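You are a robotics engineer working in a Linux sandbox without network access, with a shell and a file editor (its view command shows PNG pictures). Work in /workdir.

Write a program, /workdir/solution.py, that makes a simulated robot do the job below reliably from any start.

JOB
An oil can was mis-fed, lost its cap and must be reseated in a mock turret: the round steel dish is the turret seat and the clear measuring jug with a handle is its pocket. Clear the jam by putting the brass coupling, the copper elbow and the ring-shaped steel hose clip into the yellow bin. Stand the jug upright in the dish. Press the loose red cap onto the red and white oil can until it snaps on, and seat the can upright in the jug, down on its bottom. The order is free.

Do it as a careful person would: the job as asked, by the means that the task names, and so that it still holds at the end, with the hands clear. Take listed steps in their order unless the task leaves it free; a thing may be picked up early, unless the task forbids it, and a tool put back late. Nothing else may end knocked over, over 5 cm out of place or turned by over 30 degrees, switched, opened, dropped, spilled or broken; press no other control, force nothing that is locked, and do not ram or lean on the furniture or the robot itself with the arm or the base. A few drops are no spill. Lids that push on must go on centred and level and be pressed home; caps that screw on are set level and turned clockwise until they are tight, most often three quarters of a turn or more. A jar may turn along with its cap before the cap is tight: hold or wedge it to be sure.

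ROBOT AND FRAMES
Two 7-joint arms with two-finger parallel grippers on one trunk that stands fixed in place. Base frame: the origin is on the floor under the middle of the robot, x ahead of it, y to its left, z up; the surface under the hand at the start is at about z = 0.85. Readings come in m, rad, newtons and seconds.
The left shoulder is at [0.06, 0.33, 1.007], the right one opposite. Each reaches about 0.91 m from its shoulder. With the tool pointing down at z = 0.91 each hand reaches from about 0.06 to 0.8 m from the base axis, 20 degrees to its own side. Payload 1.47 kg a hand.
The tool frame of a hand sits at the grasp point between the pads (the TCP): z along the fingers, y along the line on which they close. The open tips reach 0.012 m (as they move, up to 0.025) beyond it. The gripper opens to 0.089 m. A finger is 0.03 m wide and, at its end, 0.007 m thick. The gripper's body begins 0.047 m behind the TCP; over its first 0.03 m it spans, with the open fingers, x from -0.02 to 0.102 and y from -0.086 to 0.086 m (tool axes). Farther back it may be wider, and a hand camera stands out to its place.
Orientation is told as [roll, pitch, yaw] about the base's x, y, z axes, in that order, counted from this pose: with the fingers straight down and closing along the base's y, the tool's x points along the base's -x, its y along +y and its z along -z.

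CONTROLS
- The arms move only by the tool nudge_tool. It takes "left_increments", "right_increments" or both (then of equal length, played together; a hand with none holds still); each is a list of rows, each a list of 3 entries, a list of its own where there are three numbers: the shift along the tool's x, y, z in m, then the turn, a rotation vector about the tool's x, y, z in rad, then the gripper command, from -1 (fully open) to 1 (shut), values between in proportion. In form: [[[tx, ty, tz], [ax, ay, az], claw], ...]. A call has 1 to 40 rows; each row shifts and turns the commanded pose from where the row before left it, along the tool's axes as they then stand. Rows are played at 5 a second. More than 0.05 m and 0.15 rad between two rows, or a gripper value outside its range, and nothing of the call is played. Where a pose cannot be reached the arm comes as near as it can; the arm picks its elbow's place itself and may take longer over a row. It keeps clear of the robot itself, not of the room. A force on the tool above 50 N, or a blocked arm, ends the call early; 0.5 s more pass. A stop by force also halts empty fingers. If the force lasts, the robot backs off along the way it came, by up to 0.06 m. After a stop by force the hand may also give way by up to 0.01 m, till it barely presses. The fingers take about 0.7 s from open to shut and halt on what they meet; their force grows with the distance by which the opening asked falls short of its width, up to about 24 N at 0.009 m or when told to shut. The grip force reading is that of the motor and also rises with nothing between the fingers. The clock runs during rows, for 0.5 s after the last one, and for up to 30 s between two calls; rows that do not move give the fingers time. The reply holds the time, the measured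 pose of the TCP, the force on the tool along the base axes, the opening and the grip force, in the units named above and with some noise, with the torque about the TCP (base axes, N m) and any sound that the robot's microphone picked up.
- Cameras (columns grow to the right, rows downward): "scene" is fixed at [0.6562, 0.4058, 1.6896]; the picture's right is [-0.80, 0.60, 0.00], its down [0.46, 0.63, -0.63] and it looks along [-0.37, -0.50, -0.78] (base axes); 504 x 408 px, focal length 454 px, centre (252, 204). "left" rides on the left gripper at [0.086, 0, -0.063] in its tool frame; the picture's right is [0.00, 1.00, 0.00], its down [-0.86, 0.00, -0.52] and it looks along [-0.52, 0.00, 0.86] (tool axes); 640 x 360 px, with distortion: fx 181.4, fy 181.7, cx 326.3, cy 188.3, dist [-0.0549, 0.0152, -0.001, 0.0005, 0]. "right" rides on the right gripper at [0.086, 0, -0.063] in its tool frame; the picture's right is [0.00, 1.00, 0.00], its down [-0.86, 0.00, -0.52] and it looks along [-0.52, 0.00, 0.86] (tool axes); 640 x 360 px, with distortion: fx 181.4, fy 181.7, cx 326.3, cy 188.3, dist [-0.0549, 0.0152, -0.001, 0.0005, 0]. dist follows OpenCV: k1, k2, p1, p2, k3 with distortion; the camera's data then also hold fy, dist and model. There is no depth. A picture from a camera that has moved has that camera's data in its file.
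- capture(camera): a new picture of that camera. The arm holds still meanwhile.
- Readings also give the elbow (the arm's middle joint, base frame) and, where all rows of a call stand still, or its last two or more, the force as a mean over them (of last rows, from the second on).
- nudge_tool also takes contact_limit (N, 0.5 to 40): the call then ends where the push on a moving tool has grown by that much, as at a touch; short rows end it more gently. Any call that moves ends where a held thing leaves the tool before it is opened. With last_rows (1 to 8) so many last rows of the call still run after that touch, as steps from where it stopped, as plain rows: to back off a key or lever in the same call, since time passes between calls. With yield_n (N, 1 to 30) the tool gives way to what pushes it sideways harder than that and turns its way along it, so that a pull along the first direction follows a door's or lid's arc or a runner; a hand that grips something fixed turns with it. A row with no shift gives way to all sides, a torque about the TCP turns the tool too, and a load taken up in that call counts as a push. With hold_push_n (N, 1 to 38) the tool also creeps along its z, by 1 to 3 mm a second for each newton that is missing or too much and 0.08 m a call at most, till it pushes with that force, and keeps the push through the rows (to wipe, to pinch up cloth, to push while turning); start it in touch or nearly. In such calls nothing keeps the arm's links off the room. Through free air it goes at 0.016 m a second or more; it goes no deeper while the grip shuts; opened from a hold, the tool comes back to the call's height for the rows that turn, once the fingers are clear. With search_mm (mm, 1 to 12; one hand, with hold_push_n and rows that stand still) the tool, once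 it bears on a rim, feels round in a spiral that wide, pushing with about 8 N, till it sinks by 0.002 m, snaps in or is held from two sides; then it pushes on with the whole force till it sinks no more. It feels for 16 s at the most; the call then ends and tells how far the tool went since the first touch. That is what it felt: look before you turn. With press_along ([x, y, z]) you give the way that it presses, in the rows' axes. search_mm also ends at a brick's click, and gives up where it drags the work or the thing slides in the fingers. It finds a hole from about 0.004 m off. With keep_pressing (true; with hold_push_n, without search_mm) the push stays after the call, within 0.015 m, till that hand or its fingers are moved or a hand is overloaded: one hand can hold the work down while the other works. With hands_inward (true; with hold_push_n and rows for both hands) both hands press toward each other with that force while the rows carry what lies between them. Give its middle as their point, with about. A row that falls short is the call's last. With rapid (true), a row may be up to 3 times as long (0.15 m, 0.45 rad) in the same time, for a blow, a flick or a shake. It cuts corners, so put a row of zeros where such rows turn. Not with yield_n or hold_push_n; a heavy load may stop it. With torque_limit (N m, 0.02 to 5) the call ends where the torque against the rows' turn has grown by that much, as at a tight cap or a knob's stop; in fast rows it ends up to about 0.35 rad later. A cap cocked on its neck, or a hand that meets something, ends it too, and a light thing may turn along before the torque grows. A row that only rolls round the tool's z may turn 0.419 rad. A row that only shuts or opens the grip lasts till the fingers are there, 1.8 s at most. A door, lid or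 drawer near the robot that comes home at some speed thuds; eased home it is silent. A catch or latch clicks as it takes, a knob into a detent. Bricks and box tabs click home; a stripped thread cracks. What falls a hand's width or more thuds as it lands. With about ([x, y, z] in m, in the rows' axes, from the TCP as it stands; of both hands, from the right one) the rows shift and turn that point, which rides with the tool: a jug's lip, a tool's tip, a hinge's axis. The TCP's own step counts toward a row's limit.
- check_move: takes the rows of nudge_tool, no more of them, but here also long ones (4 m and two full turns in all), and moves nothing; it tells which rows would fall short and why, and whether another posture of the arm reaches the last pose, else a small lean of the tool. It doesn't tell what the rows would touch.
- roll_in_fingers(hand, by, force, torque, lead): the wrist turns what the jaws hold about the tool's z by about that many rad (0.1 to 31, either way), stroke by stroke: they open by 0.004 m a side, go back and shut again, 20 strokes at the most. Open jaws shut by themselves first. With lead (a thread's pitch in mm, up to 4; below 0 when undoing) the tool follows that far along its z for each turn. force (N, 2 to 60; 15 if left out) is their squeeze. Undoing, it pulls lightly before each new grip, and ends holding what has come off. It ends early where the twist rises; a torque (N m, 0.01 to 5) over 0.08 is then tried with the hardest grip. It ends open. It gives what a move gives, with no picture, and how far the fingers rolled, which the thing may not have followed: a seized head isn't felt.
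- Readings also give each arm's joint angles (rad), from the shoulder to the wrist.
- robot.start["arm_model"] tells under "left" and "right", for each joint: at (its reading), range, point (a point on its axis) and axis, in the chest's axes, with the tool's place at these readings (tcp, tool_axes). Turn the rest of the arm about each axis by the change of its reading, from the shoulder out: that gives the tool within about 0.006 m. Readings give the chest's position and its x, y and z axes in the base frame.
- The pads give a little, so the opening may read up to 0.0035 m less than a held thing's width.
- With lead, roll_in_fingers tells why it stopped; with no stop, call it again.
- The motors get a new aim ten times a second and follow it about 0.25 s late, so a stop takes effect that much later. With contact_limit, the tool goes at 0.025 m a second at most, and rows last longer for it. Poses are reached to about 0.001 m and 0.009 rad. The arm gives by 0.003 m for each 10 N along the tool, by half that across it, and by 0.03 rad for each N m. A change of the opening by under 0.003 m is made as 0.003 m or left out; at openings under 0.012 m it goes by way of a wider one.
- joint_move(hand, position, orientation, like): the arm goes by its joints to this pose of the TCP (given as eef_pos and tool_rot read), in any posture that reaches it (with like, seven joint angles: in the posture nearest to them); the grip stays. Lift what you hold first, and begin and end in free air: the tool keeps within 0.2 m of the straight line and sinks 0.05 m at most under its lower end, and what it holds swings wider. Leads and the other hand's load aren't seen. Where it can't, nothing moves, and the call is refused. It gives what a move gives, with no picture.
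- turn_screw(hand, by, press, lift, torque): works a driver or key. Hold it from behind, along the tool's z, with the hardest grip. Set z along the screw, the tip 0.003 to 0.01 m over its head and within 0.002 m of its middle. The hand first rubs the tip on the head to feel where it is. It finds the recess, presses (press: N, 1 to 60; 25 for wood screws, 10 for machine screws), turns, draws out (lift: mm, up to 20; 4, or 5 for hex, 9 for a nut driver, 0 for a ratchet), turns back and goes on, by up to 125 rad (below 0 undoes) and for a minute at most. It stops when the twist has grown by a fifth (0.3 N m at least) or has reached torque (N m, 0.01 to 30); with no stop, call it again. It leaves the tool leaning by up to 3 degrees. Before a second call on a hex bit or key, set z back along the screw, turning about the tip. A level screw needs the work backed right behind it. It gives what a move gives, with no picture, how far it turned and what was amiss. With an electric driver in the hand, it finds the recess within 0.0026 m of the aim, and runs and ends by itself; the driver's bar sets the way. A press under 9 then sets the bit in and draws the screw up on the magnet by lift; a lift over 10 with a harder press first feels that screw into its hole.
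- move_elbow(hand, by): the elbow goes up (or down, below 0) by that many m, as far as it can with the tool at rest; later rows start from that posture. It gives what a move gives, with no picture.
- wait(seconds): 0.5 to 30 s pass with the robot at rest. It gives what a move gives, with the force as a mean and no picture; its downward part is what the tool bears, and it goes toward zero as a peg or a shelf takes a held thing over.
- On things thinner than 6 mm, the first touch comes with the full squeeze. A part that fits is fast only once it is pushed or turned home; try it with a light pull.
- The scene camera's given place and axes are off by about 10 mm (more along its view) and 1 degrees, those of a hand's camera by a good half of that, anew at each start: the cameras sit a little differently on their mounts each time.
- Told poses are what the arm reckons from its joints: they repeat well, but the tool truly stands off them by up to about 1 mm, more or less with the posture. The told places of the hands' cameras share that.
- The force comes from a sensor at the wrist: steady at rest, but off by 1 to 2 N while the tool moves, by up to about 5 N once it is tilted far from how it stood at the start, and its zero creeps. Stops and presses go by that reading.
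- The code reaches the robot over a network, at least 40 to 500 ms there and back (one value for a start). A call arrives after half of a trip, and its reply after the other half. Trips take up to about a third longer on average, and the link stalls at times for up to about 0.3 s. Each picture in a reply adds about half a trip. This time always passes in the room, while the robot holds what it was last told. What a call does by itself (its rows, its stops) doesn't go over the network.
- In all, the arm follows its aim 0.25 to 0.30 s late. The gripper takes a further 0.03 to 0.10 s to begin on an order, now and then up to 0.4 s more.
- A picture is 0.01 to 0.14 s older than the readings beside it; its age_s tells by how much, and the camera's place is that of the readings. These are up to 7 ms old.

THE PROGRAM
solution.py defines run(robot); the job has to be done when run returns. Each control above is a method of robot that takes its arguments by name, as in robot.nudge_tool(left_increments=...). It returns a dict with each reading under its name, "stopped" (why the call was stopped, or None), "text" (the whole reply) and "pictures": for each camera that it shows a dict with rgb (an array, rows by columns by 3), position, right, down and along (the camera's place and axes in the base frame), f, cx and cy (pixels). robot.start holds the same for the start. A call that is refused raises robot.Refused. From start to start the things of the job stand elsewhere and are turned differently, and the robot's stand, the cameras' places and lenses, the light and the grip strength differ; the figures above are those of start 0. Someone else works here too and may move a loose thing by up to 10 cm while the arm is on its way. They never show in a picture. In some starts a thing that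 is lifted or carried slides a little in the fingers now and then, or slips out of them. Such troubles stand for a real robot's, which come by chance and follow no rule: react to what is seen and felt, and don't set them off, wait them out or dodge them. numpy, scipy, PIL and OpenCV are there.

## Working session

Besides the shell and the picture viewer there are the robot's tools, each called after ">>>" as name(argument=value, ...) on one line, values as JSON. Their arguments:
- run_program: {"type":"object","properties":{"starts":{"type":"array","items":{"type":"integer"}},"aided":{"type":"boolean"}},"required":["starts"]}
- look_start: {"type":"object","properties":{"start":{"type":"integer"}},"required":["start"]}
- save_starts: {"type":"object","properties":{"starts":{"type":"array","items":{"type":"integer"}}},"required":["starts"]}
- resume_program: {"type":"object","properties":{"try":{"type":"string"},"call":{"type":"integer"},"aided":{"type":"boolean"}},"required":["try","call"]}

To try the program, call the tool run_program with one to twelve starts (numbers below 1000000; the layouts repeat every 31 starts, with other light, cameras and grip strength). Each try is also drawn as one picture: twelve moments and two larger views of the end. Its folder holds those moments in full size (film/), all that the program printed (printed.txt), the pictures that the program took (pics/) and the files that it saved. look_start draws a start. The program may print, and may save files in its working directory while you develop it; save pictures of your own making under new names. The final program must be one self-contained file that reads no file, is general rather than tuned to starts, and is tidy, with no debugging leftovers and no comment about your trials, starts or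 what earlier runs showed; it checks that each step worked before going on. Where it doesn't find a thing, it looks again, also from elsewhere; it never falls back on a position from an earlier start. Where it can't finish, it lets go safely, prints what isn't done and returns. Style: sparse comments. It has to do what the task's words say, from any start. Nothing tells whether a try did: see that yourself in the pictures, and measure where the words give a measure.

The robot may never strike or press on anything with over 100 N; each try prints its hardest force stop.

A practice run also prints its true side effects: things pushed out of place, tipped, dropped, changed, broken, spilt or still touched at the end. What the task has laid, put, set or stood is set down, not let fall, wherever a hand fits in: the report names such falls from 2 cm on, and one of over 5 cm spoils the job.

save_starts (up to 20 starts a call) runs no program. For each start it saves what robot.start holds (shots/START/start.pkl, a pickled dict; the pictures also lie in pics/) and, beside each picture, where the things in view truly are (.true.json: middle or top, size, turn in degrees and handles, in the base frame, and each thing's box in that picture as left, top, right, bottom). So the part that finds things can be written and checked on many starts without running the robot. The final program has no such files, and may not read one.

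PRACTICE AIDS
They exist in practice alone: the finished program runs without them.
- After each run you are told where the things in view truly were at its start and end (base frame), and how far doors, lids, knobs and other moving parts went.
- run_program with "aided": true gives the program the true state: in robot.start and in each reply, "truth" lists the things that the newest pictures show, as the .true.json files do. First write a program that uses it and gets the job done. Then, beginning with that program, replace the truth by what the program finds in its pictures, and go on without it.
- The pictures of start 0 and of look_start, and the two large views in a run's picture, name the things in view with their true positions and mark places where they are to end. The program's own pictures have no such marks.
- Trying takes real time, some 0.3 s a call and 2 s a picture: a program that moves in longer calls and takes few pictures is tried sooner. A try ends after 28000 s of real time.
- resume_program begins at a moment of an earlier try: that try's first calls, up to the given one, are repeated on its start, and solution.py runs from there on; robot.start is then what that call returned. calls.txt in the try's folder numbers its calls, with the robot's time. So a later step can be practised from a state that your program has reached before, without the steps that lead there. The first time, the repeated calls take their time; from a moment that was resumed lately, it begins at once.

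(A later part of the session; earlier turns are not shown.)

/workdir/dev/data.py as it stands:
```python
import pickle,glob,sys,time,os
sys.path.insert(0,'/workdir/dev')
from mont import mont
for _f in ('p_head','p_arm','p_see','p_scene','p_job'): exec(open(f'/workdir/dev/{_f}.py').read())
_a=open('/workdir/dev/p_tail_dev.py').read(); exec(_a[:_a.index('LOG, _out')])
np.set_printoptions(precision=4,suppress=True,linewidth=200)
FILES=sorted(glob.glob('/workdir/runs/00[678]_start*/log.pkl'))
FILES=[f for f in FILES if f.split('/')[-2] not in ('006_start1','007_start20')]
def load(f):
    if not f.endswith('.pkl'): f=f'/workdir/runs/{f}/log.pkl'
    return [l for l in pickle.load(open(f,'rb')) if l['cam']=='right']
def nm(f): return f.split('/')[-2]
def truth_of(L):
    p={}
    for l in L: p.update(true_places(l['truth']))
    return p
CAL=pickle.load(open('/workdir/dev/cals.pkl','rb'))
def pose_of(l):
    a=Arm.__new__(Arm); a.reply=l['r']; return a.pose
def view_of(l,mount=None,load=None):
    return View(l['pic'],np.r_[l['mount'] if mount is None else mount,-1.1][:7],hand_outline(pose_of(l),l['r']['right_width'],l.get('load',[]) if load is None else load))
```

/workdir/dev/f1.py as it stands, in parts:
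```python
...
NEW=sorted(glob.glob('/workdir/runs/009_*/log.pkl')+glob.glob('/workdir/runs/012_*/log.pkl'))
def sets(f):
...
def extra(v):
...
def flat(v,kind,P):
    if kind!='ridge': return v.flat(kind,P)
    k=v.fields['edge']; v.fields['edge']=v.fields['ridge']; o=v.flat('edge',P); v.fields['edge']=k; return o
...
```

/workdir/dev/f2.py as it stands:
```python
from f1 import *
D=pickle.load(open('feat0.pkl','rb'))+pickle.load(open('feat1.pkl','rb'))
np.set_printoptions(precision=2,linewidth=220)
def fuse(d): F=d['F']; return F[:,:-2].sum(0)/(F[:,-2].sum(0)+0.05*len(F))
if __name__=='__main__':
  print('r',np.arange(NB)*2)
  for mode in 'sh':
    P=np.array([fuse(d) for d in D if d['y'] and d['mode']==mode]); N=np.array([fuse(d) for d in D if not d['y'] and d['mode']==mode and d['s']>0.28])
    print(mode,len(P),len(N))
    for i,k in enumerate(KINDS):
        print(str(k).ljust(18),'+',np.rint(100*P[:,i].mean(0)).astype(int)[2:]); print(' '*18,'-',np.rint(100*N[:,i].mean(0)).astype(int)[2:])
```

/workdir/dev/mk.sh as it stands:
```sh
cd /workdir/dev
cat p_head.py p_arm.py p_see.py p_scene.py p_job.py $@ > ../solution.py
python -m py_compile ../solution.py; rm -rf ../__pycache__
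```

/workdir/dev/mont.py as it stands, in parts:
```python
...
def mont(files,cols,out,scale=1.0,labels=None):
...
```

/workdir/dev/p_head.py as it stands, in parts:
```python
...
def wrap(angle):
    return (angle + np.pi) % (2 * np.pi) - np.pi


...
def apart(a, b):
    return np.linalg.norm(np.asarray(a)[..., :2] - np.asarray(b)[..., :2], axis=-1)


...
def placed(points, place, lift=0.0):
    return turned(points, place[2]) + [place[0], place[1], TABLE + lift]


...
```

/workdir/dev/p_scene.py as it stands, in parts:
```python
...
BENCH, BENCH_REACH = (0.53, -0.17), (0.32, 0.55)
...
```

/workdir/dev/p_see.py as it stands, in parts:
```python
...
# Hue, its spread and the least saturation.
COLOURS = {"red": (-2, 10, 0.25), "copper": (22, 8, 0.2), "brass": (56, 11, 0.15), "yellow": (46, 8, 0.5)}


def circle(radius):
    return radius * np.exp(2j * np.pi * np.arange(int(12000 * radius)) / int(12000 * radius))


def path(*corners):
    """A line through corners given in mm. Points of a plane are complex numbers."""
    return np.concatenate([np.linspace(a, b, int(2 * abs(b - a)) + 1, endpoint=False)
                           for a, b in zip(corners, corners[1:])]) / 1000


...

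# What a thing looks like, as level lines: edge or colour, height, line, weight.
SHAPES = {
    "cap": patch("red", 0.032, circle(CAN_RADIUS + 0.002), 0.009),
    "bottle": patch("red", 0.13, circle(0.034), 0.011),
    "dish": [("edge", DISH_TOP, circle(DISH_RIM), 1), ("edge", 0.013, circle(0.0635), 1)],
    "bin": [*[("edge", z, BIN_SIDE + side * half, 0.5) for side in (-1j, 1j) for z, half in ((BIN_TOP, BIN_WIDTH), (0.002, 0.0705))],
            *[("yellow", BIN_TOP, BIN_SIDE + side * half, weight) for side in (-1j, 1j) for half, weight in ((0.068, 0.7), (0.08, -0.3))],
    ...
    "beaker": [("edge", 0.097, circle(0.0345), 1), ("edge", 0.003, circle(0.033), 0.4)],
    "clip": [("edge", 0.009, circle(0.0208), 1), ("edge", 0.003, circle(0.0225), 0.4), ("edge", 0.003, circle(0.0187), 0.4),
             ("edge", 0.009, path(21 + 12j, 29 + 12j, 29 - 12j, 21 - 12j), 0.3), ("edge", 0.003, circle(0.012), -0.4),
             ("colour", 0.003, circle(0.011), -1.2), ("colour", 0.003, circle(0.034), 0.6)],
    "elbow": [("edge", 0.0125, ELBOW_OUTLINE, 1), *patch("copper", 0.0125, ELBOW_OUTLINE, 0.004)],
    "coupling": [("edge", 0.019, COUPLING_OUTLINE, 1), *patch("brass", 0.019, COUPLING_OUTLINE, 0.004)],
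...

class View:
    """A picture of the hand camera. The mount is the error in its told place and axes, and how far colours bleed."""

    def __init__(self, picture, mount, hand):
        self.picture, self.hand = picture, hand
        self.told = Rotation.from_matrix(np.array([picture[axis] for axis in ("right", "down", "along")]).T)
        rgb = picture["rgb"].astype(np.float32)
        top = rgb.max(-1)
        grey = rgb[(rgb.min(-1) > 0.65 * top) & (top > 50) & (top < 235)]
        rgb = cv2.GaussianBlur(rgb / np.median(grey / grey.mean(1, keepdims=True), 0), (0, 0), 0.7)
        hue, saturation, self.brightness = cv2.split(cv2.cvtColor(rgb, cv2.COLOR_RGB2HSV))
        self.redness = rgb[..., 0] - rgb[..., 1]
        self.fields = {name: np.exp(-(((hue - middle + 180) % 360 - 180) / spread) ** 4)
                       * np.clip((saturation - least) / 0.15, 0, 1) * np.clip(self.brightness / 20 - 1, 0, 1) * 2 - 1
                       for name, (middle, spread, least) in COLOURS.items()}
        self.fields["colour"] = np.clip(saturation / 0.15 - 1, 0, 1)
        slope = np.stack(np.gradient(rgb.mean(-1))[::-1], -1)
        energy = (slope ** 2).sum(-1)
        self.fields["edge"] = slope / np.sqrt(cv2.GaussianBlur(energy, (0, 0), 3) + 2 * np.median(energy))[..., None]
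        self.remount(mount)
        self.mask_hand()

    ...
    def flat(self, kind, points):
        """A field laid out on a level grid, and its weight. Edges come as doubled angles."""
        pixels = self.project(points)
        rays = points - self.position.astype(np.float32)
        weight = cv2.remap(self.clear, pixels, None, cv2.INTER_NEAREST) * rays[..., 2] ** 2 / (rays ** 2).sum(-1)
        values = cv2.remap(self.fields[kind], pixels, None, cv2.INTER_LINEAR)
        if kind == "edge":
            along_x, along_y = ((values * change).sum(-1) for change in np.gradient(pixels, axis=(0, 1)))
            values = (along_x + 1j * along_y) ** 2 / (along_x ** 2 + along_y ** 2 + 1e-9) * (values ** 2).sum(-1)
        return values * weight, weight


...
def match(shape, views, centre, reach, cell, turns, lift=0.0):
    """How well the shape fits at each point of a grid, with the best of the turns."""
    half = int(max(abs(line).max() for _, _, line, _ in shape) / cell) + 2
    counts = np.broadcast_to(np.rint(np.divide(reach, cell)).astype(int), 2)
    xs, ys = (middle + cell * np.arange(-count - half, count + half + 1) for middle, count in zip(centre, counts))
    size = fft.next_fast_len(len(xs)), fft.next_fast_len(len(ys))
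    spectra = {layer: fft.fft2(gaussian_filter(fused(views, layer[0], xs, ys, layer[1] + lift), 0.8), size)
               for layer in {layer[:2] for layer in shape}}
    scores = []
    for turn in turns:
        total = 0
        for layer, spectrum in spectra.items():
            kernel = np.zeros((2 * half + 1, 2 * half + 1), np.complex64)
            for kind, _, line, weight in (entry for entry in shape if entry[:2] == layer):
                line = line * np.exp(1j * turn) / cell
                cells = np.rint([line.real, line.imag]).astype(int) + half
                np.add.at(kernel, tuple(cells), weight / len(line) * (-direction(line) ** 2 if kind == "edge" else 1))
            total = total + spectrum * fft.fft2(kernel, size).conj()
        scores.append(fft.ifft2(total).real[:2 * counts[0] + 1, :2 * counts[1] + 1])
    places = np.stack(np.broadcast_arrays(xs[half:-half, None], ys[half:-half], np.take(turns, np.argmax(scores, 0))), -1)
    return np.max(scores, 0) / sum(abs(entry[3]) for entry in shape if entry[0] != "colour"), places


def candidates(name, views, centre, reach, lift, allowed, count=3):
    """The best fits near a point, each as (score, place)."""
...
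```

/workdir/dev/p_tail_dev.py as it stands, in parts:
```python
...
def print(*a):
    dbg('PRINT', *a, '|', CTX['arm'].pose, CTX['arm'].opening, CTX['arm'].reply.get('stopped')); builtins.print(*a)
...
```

```bash
cd /workdir/dev; cat > f4.py <<'E'
from f2 import *
ims=[]; gg=np.arange(-0.04,0.0401,0.0005)
K=[('edge',0.006),('edge',0.011),('ridge',0.006),('ridge',0.011),('busy',0.006),('busy',0.011)]
acc={(m,k):[0,0] for m in 'sh' for k in K}
for f in (FILES+NEW)[::2]:
    for mode,V,T in sets(f):
        for v in V:
            extra(v)
            for k in K:
                P=placed(np.stack(np.broadcast_arrays(gg[:,None],gg,k[1]),-1),T['clip']).astype(np.float32)
                a,w=flat(v,k[0],P); acc[mode,k][0]=acc[mode,k][0]+a; acc[mode,k][1]=acc[mode,k][1]+w
for (mode,k),(a,w) in acc.items():
    m=(a/(w+1e-3)).T[::-1]
    if np.iscomplexobj(m): im=cv2.cvtColor(np.stack([np.angle(m)%(2*np.pi)*180/np.pi,0*m.real+0.6,np.clip(abs(m),0,1)],-1).astype(np.float32),cv2.COLOR_HSV2BGR)*255
    else: im=np.repeat(np.clip(m*350-50,0,255)[...,None],3,-1)
    im=cv2.resize(im.astype(np.uint8),None,fx=2,fy=2)
    for x in range(1,322,40):
        for y in range(1,322,40): cv2.circle(im,(x,y),1,(0,255,0),-1)
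    ims.append(im)
mont(ims,6,'m1.png',labels=[f'{m} {k}' for m,k in acc])
E
python f4.py
```

```text
(no output)
```

View /workdir/dev/m1.png

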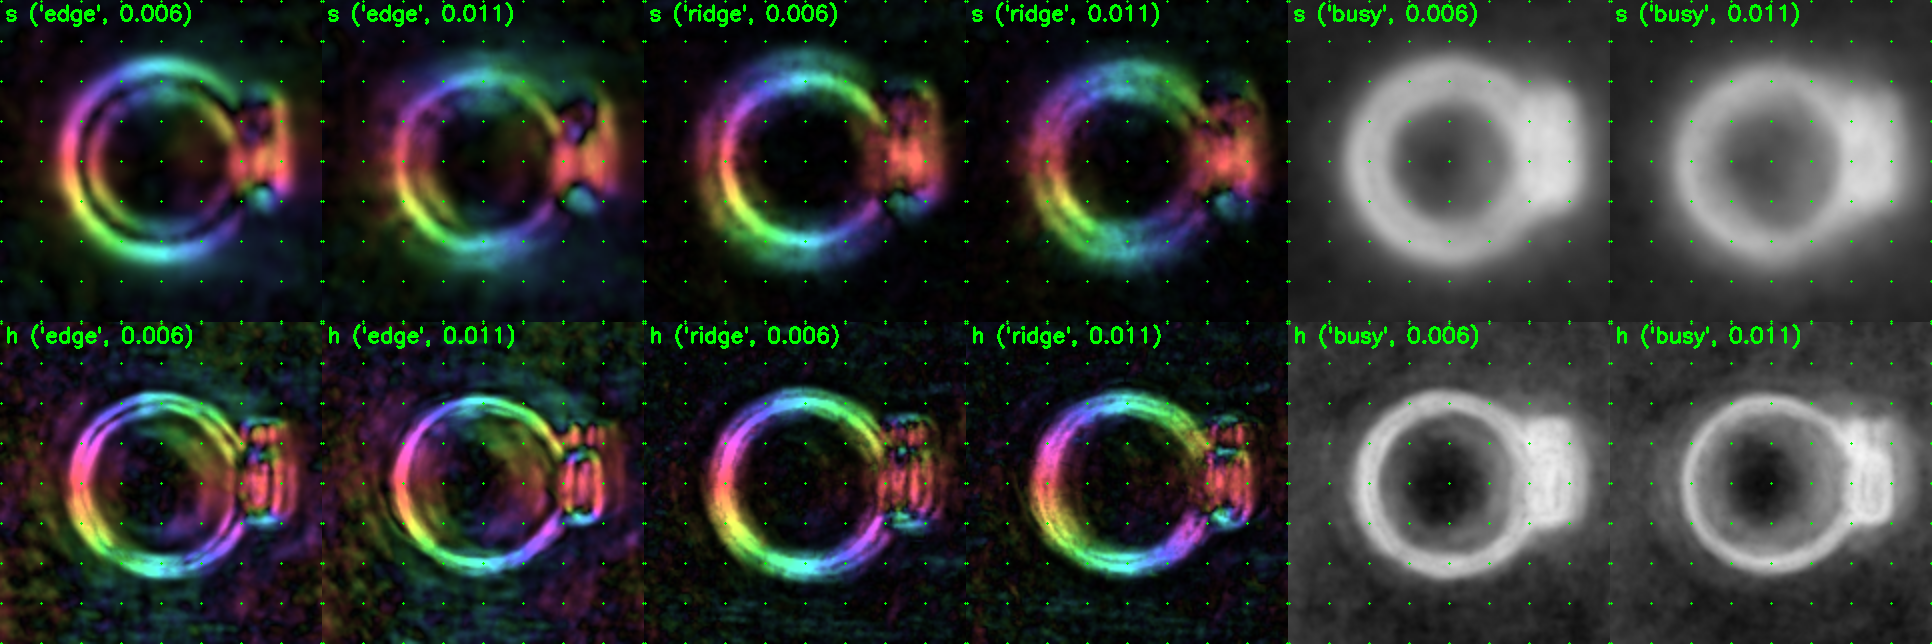

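```bash
cd /workdir/dev; python - <<'E'
s=open('p_see.py').read()
i=s.index('    "clip": [("edge", 0.009'); j=s.index('    "elbow": [("edge"')
s=s[:i]+'''    "clip": [("line", 0.001, circle(0.0203), 1.2), ("line", 0.006, circle(0.0203), 1.2), ("edge", 0.001, circle(0.0235), 0.5),
             ("contrast", 0.008, path(28.5 - 12j, 28.5 + 12j), 1), ("contrast", 0.008, circle(0.04), -2.5),
             ("contrast", 0.008, circle(0.0203), 1)],
'''+s[j:]
s=s.replace('''        self.fields["colour"] = np.clip(saturation / 0.15 - 1, 0, 1)
        slope = np.stack(np.gradient(rgb.mean(-1))[::-1], -1)
        energy = (slope ** 2).sum(-1)
        self.fields["edge"] = slope / np.sqrt(cv2.GaussianBlur(energy, (0, 0), 3) + 2 * np.median(energy))[..., None]
''','''        down, right = np.gradient(rgb.mean(-1))
        (bend_down, skew), bend_right = np.gradient(down), np.gradient(right, axis=1)
        bend = (bend_right - bend_down + 2j * skew) * np.sign(bend_right + bend_down)
        self.fields["edge"] = evened(right + 1j * down, 2)
        self.fields["line"] = evened(np.sqrt(bend * abs(bend)), 4)
        self.fields["contrast"] = np.hypot(down, right) / (np.hypot(down, right) + 0.03 * rgb.mean(-1) + 0.3)
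''')
s=s.replace('''class View:''','''def evened(vectors, noise):
    """Makes faint and strong features count alike, down to so many times the picture's noise."""
    energy = abs(vectors) ** 2
    vectors = vectors / np.sqrt(cv2.GaussianBlur(energy, (0, 0), 3) + noise * np.median(energy) + 1e-6)
    return np.stack([vectors.real, vectors.imag], -1).astype(np.float32)


class View:''')
s=s.replace('''        if kind == "edge":
''','''        if kind in DIRECTED:
''').replace('''if kind == "edge" else 1''','''if kind in DIRECTED else 1''').replace('Edges come as doubled angles','Directions come as doubled angles')
s=s.replace(''' for entry in shape if entry[0] != "colour")''',''' for entry in shape if entry[0] != "contrast")''')
s=s.replace('''"yellow": (46, 8, 0.5)}
''','''"yellow": (46, 8, 0.5)}
DIRECTED = ("edge", "line")
''').replace("as level lines: edge or colour, height, line, weight.","as level lines: what shows there, height, line, weight.")
open('p_see.py','w').write(s)
E
cat > f5.py <<'E'
from f1 import *
base=SHAPES['clip']
VAR=eval(sys.argv[2]) if len(sys.argv)>2 else [None]
for f in (FILES+NEW)[int(sys.argv[1])::2]:
    out=[]
    for mode,V,T in sets(f):
        c=sorted(candidates('clip',V,BENCH if mode=='s' else T['clip'][:2]+[0.0113,0.0072],BENCH_REACH if mode=='s' else 0.13,0,lambda p:np.ones(p.shape[:2],bool),4),key=lambda c:-c[0])
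        t=[x for x in c if apart(x[1],T['clip'])<0.007]; o=[x for x in c if apart(x[1],T['clip'])>0.007]+[(0,np.zeros(3))]
        out.append(mode+(' %.2f (%4.1f %4.1f %4d)'%(t[0][0],*(t[0][1]-T['clip'])[:2]*1000,np.degrees(wrap(t[0][1][2]-T['clip'][2]))-7) if t else ' MISS'.ljust(22))+' /%.2f'%o[0][0]+(' %s'%np.round(o[0][1][:2],2) if o[0][0]>0.35 else '')+(' !!' if not t or t[0][0]<o[0][0] else ''))
    print(nm(f)[9:].ljust(3),' | '.join(out),flush=True)
E
python f5.py 0 >o1.txt & python f5.py 1 > o2.txt; wait; cat o1.txt o2.txt
```

```text
0   s 1.17 ( 0.2  0.4    0) /0.42 [ 0.36 -0.06] | h 1.30 ( 0.2  1.6    0) /0.40 [ 0.52 -0.13]
2   s 0.86 ( 0.4 -0.5    0) /0.58 [0.52 0.  ] | h 1.30 (-0.1  0.3  -10) /0.56 [ 0.52 -0.26]
10  s 0.73 ( 1.2 -1.6    1) /0.52 [0.47 0.05] | h 1.39 ( 0.2 -0.4    1) /0.36 [ 0.53 -0.51]
3   s 0.96 ( 0.0 -0.6   11) /0.53 [ 0.67 -0.03] | h 1.23 ( 0.8  0.1    2) /0.42 [ 0.77 -0.1 ]
6   s 0.76 ( 0.9  0.8   -3) /0.61 [0.52 0.05] | h 1.31 ( 0.7  2.4    7) /0.43 [ 0.43 -0.36]
20  s 0.66 ( 0.7 -0.5    6) /0.35 [ 0.67 -0.03] | h 0.74 ( 0.9 -0.1    6) /0.29
39  s 0.61 (-0.4 -0.5  -21) /0.40 [ 0.36 -0.06] | h 0.95 ( 1.9  0.6   -2) /0.18
42  s 1.12 ( 2.4 -1.4   -3) /0.54 [ 0.67 -0.03] | h 1.19 ( 0.1 -0.0    6) /0.34
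46  s 0.99 (-0.3  0.4    2) /0.41 [ 0.37 -0.06] | h 1.21 ( 0.4  0.6   -7) /0.26
48  s 1.05 (-0.3 -1.7   -6) /0.41 [ 0.41 -0.09] | h 1.37 (-0.7  1.2   -6) /0.52 [ 0.47 -0.36]
19  s 1.02 ( 1.3  1.2   -8) /0.62 [0.52 0.05] | h 1.10 ( 0.6  0.8    1) /0.47 [ 0.52 -0.45] | h 0.84 (-0.4 -0.8    1) /0.33
22  s 0.90 ( 0.9 -0.3   -5) /0.48 [ 0.67 -0.03] | h 0.94 (-0.0 -0.4    4) /0.47 [ 0.56 -0.37] | h 0.69 (-0.4 -1.8   14) /0.24
24  s 1.08 (-0.1  0.5  -10) /0.52 [ 0.47 -0.  ] | h 1.24 (-0.7 -0.0    0) /0.52 [ 0.59 -0.25] | h 1.25 (-1.9  1.9    0) /0.53 [ 0.59 -0.25]
27  s 0.64 (-0.1 -0.6   -8) /0.43 [ 0.37 -0.11] | h 0.73 (-0.1  0.3    1) /0.38 [ 0.44 -0.49] | h 0.73 (-0.7 -0.7    1) /0.40 [ 0.43 -0.28]
29  s 0.89 ( 1.1  0.2    4) /0.50 [0.52 0.05] | h 0.98 (-0.2 -0.4    4) /0.29 | h 0.85 ( 0.0 -3.3   13) /0.31
45  s 0.64 ( 2.2 -1.7   -3) /0.46 [ 0.68 -0.04]
14  s 0.42 (-0.6 -2.7    7) /0.42 [ 0.68 -0.04] | h 1.21 (-0.4 -1.3   -3) /0.50 [ 0.64 -0.47]
1   s 0.99 ( 0.8 -0.1   -1) /0.49 [0.62 0.02] | h 1.20 ( 0.1 -0.4   -1) /0.30
12  s 0.97 ( 0.0 -0.7    4) /0.42 [ 0.72 -0.08] | h 1.11 (-1.8 -0.5   14) /0.57 [ 0.67 -0.43]
4   s 0.81 ( 1.1 -0.4    1) /0.40 [ 0.72 -0.08] | h 1.20 (-0.9 -0.5    1) /0.39 [ 0.49 -0.13]
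8   s 0.63 ( 0.7 -1.1  -21) /0.42 [ 0.67 -0.03] | h 1.14 ( 1.8 -0.7   -2) /0.27
38  s 1.02 ( 0.6 -1.0   -6) /0.45 [ 0.72 -0.08] | h 1.34 ( 0.1  0.3   -6) /0.34
40  s 1.21 ( 0.1  0.6    0) /0.47 [ 0.67 -0.08] | h 1.35 ( 0.7  0.2    0) /0.40 [ 0.63 -0.09]
44  s 0.97 (-0.2  0.5    2) /0.50 [ 0.67 -0.03] | h 1.56 (-1.2  0.3    2) /0.60 [ 0.38 -0.24]
47  s 1.01 ( 0.4  0.0    7) /0.51 [ 0.62 -0.07] | h 1.05 ( 0.0  0.7   -2) /0.57 [ 0.6  -0.29]
49  s 1.03 ( 2.1  0.9   -5) /0.44 [ 0.67 -0.03] | h 1.35 ( 1.7  0.8   -5) /0.41 [ 0.68 -0.03]
21  s 1.10 (-0.8  0.8    4) /0.47 [ 0.67 -0.03] | h 0.99 (-0.2 -0.9    4) /0.46 [ 0.42 -0.18] | h 0.87 (-1.0 -4.2   14) /0.26
23  s 1.01 ( 0.3  1.9   -5) /0.42 [0.52 0.05] | h 0.77 ( 0.8  0.4   -5) /0.40 [ 0.36 -0.24] | h 0.83 ( 0.4  0.5   -5) /0.41 [ 0.36 -0.23]
25  s 0.65 (-0.6  0.3   -5) /0.41 [ 0.67 -0.03]
28  s 0.98 (-0.4 -0.7    6) /0.46 [ 0.62 -0.07] | h 1.11 (-0.2 -0.3   -3) /0.23 | h 1.00 (-3.4 -1.6   15) /0.27
30  s 0.80 (-2.0  4.2    6) /0.38 [0.52 0.05] | h 1.27 (-1.1  2.2  -13) /0.49 [ 0.57 -0.04] | h 1.16 (-3.8  4.9   -3) /0.43 [ 0.58 -0.02]
```

```bash
cd /workdir/dev; wc -l p_*.py; cat mk.sh; cat p_head.py p_arm.py
```

```text
   67 p_aid.py
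  234 p_arm.py
  221 p_arm_v1.py
   69 p_head.py
  482 p_job.py
  266 p_job_v1.py
  113 p_scene.py
  247 p_see.py
  172 p_see_v1.py
   11 p_tail_aid.py
   72 p_tail_dev.py
 1954 total
cd /workdir/dev
cat p_head.py p_arm.py p_see.py p_scene.py p_job.py $@ > ../solution.py
python -m py_compile ../solution.py; rm -rf ../__pycache__
"""Clear a jammed mock turret, stand the jug in the dish, cap the oil can and seat it in the jug.

The right arm does the work and its camera does the looking. Things are found by fitting their
known shapes to the pictures; a place is (x, y, turn), a hand pose is (x, y, z, heading, pitch, roll).
"""
from itertools import product
from types import SimpleNamespace

import cv2
import numpy as np
from scipy import fft
from scipy.ndimage import gaussian_filter, map_coordinates
from scipy.optimize import least_squares
from scipy.spatial import cKDTree
from scipy.spatial.transform import Rotation

TABLE = 0.85
DISH_FLOOR, DISH_TOP, DISH_RIM, DISH_BASE = 0.014, 0.042, 0.0745, 0.062
JUG_FLOOR, JUG_TOP, JUG_RIM, JUG_BASE = 0.004, 0.145, 0.0595, 0.0495
CAN_RADIUS, CAN_SHOULDER, CAN_TOP, CAP_HEIGHT = 0.033, 0.130, 0.162, 0.0455
BIN_LENGTH, BIN_WIDTH, BIN_TOP, BIN_FRONT, BIN_FLOOR = 0.1165, 0.074, 0.125, 0.062, 0.003
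FULL_OPENING = 0.0888
UP = np.array([0, 0, 1.0, 0, 0, 0])


class Setback(Exception):
    """A step did not work and has to be tried again."""


class Slipped(Setback):
    """The hand has lost what it held."""


def wrap(angle):
    return (angle + np.pi) % (2 * np.pi) - np.pi


def unit(angle):
    return np.stack([np.cos(angle), np.sin(angle)], -1)


def apart(a, b):
    return np.linalg.norm(np.asarray(a)[..., :2] - np.asarray(b)[..., :2], axis=-1)


def turned(points, angle):
    c, s = np.cos(angle), np.sin(angle)
    return np.asarray(points, float) @ np.array([[c, s, 0], [-s, c, 0], [0, 0, 1]])


def placed(points, place, lift=0.0):
    return turned(points, place[2]) + [place[0], place[1], TABLE + lift]


def ring(radius, z, count=48, centre=(0, 0)):
    angles = np.linspace(0, 2 * np.pi, count, endpoint=False)
    return np.column_stack([centre + radius * unit(angles), np.full(count, z)])


def block(xs, ys, zs, step=0.01):
    axes = [np.linspace(min(a), max(a), int(np.ceil(np.ptp(a) / step)) + 1) for a in (xs, ys, zs)]
    return np.stack(np.meshgrid(*axes), -1).reshape(-1, 3)


def disc(radius, z, step=0.006):
    inside = block((-radius, radius), (-radius, radius), (z, z), step)
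    inside = inside[np.hypot(inside[:, 0], inside[:, 1]) < radius]
    return np.vstack([inside, ring(radius, z, int(1500 * radius))])


# ---------------------------------------------------------------- the arm

SHOULDER = np.array([0.06, -0.33, 1.007])
CAMERA = np.array([0.086, 0, -0.063])
FLIP = np.diag([1.0, -1.0, -1.0])


def axes_of(pose):
    """Tool axes. The heading is the side that the camera is on; a pitch above 0 raises it."""
    return (Rotation.from_euler("z", pose[3]).as_matrix() @ FLIP
            @ Rotation.from_euler("XY", [pose[5], pose[4]]).as_matrix())


def bearing(point):
    return np.arctan2(point[1] - SHOULDER[1], point[0] - SHOULDER[0])


def hand_pose(point, heading, pitch=0.0, roll=0.0):
    """The heading is unwrapped into the range of the last joint."""
    return np.array([*point, bearing(point) + wrap(heading - bearing(point)), pitch, roll])


def within_reach(pose):
    fingers = axes_of(pose)[:, 2]
    wrist = pose[:3] - 0.247 * fingers - SHOULDER
    along = wrist @ fingers
    across = np.linalg.norm(wrist - along * fingers) - 0.076
    return np.hypot(along, across) < 0.632


def tip_depth(opening):
    """How far the fingertips reach beyond the TCP."""
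    return np.sqrt(0.055 ** 2 - (opening / 2 - 0.009) ** 2) - 0.0304


def finger_points(opening):
    tip, inner = tip_depth(opening), opening / 2
    finger = np.vstack([block((-0.015, 0.015), (inner, inner + 0.007), (tip, tip - 0.012), 0.005),
                        block((-0.016, 0.016), (inner, inner + 0.013), (tip - 0.012, tip - 0.045), 0.008)])
    return np.vstack([finger, finger * [1, -1, 1]])


def body_points(opening):
    tip, inner = tip_depth(opening), opening / 2
    links = [[x, side * (inner + 0.014 + 0.036 * t), tip - 0.045 - 0.024 * t]
             for x in (-0.012, 0, 0.012) for side in (-1, 1) for t in np.linspace(0, 1, 6)]
    return np.vstack([links,
                      block((-0.021, 0.021), (-0.055, 0.055), (-0.047, -0.08), 0.012),
                      block((-0.033, 0.033), (-0.055, 0.055), (-0.095, -0.2), 0.022),
                      block((-0.056, -0.03), (-0.02, 0.02), (-0.087, -0.122), 0.012),
                      block((0.08, 0.102), (-0.017, 0.017), (-0.072, -0.072), 0.012),
                      block((0.07, 0.11), (-0.017, 0.017), (-0.087, -0.1), 0.014),
                      block((0.04, 0.06), (0, 0), (-0.105, -0.105))])


class Arm:
    def __init__(self, robot):
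        self.robot, self.reply, self.heard = robot, robot.start, ""
        self.claw, self.load = -1.0, np.zeros((0, 3))
        self.aim = self.pose

    @property
    def pose(self):
        axes = Rotation.from_euler("xyz", self.reply["right_tool_rot"]).as_matrix() @ np.diag([-1, 1, -1])
        heading, roll, pitch = Rotation.from_matrix(FLIP @ axes).as_euler("ZXY")
        roughly = bearing(self.reply["right_eef_pos"]) - self.reply["right_joint angles"][6]
        return np.array([*self.reply["right_eef_pos"], roughly + wrap(-heading - roughly), pitch, roll])

    @property
    def opening(self):
        return self.reply["right_width"]

    @property
    def push(self):
        return self.reply["right_force"][2]

    @property
    def points(self):
        """The hand and its load, in the tool frame."""
        opening = max(self.opening, FULL_OPENING * (1 - self.claw) / 2)
        return np.vstack([finger_points(opening), body_points(opening), self.load])

    def call(self, control, **arguments):
        try:
            return getattr(self.robot, control)(**arguments)
        except self.robot.Refused as refusal:
            raise Setback(f"{control} was refused: {refusal}") from refusal

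    def play(self, rows, **options):
        self.reply = self.call("nudge_tool", right_increments=rows, **options)
        self.heard += str(self.reply.get("heard", ""))
        if "left the tool" in (self.reply["stopped"] or ""):
            self.aim = self.pose
            raise Slipped("it slipped out of the fingers")
        return not self.reply["stopped"]

    def move(self, *poses, step=0.045, **options):
        """Goes through the poses in straight lines. False if the arm was stopped on the way."""
        rows, last = [], self.aim
        for pose in poses:
            turn = np.abs(pose[3:] - last[3:]).sum()
            count = int(max(np.linalg.norm(pose[:3] - last[:3]) / step, turn / min(0.145, 4 * step))) + 1
            for following in np.linspace(last, pose, count + 1)[1:]:
                axes = axes_of(last)
                rows.append([((following[:3] - last[:3]) @ axes).tolist(),
                             Rotation.from_matrix(axes.T @ axes_of(following)).as_rotvec().tolist(), self.claw])
                last = following
        self.aim = np.array(last)
        for first in range(0, len(rows), 40):
            if not self.play(rows[first:first + 40], **options):
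                self.aim = self.pose
                return False
        return True

    def go(self, *poses, step=0.045):
        """A move through free air that has to arrive."""
        arrived = self.move(*poses, step=step)
        error = self.pose - poses[-1]
        if not arrived or np.linalg.norm(error[:3]) > 0.005 or np.abs(error[3:]).max() > 0.04:
            self.aim = self.pose
            raise Setback(self.reply["stopped"] or "the arm fell short")

    def feel(self, pose, force=3.0, step=0.005):
        """A slow move that ends at a touch. True if it touched."""
        return not self.move(pose, step=step, contact_limit=force)

    def set_opening(self, opening):
        self.claw = float(np.clip(1 - 2 * opening / FULL_OPENING, -1, 1))

    def grip(self, opening):
        self.set_opening(opening)
        self.play([[[0, 0, 0], [0, 0, 0], self.claw]] * 3)

    def weigh(self):
        self.reply = self.call("wait", seconds=0.5)
        return -self.push

    def raise_elbow(self, least=TABLE + 0.3):
        if self.reply["right_elbow"][2] < least:
            self.reply = self.call("move_elbow", hand="right", by=0.15)

    def park_left(self):
        position = np.array(self.reply["left_eef_pos"])
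        shift = (np.array([0.3, 0.48, max(position[2], 1.25)]) - position) * [-1, 1, -1]
        count = int(np.linalg.norm(shift) / 0.045) + 1
        self.reply = self.call("nudge_tool", left_increments=[[(shift / count).tolist(), [0, 0, 0], -1]] * count)


# ---------------------------------------------------------------- keeping clear

def extruded(section, xs):
    return np.array([[x, y, z] for x in np.linspace(*xs, 14) for y, z in section])


def hexagon(xs):
    angles = np.radians(np.arange(0, 360, 20))
    radii = 0.0135 / np.cos(angles % (np.pi / 3) - np.pi / 6)
    return extruded(radii[:, None] * unit(angles) + [0, 0.0135], xs)


def pipe(xs):
    return extruded(ring(0.012, 0, 18, (0, 0.0125))[:, :2], xs)


def tops_of(name):
    """Points on the upper surface of a thing, in its own frame."""
    length, width = BIN_LENGTH, BIN_WIDTH
    return np.vstack({
        "bin": lambda: [block((-length, length), (side * width, side * (width - 0.004)), [BIN_TOP], 0.004)
                        for side in (-1, 1)]
        + [block((-length, 0.02 - length), (-width, width), [BIN_TOP], 0.005),
           block((length - 0.004, length), (-width, width), [BIN_FRONT], 0.004)],
        "dish": lambda: [ring(DISH_BASE + t * (DISH_RIM - DISH_BASE), DISH_FLOOR + t * (DISH_TOP - DISH_FLOOR), 120)
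                         for t in np.linspace(0, 1, 5)],
        "jug": lambda: [ring(JUG_RIM, JUG_TOP, 90), block((0.06, 0.102), (-0.012, 0.012), [JUG_TOP], 0.006),
                        block((-0.072, -0.06), (-0.015, 0.015), [JUG_TOP], 0.006)],
        "can": lambda: [disc(CAN_RADIUS, CAN_SHOULDER + 0.005), disc(0.017, CAN_TOP)],
        "cap": lambda: [disc(CAN_RADIUS, CAP_HEIGHT)],
        "bottle": lambda: [disc(0.045, 0.17), disc(0.028, 0.225)],
        "beaker": lambda: [disc(0.04, 0.1)],
        "clip": lambda: [ring(0.0205, 0.012), block((0.02, 0.029), (-0.01, 0.018), [0.012], 0.004)],
        "coupling": lambda: [hexagon([-0.026, 0.026])],
        "elbow": lambda: [pipe([-0.008, 0.0365]), pipe([-0.008, 0.0365])[:, [1, 0, 2]]],
    }[name]())


class Obstacles:
    """Columns that stand on the table, given by their top points."""

    def __init__(self, tops):
        self.tops = tops
        columns = [tops - [0, 0, drop] for drop in np.arange(0, 0.24, 0.004)]
        self.tree = cKDTree(np.vstack([c[c[:, 2] > TABLE] for c in columns]))

    def gap(self, pose, points, enough):
        """Least distance from points of the tool frame, as a share of what is enough."""
        distances = self.tree.query(points @ axes_of(pose).T + pose[:3], distance_upper_bound=enough)[0]
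        return min(distances.min() / enough, 1.0)

    def safe_heights(self, poses, points, ground, margin=0.02):
        """The least height of the TCP at each pose that keeps the points over everything and over the ground."""
        cell, corner = 0.005, np.array([-0.2, -1.3])
        heights = np.full((300, 440), TABLE + ground, np.float32)
        np.maximum.at(heights, tuple(((self.tops[:, :2] - corner) / cell).astype(int).T), self.tops[:, 2])
        size = 2 * int(margin / cell) + 1
        heights = cv2.dilate(heights, cv2.getStructuringElement(cv2.MORPH_ELLIPSE, (size, size)))
        least = []
        for pose in poses:
            offsets = points @ axes_of(pose).T
            cells = ((offsets[:, :2] + pose[:2] - corner) / cell).astype(int)
            least.append((heights[tuple(cells.T)] - offsets[:, 2]).max() + 0.025)
        return np.array(least)

    def route(self, start, goal, points, ground):
        """A low path over everything: straight up, across, straight down."""
        best, best_cost = None, np.inf
        way = goal[:2] - start[:2]
        aside = np.array([-way[1], way[0]]) / (np.linalg.norm(way) + 1e-9)
        share = np.linspace(0, 1, int(max(np.linalg.norm(way) / 0.025, abs(goal[3] - start[3]) / 0.13)) + 2)
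        for margin, bend in product((0.035, 0.02, 0.01), (0, -0.05, 0.05, -0.1, 0.1, -0.15, 0.15)):
            if 10 * (0.035 - margin) + abs(bend) + 2 * min(start[2], goal[2]) > best_cost:
                continue
            path = start + share[:, None] * (goal - start)
            path[:, :2] += bend * np.sin(np.pi * share)[:, None] * aside
            least = self.safe_heights(path, points, ground, margin)
            steps = np.abs(np.arange(len(path))[:, None] - np.arange(len(path)))
            path[:, 2] = np.maximum(path[:, 2], (least - 0.03 * np.maximum(steps - 1, 0)).max(1))
            cost = (path[:, 2].max() + path[:, 2].mean() + 10 * (0.035 - margin) + abs(bend)
                    + sum(not within_reach(pose) for pose in path))
            if cost < best_cost:
                best, best_cost = path, cost
        return [*best, goal]
```

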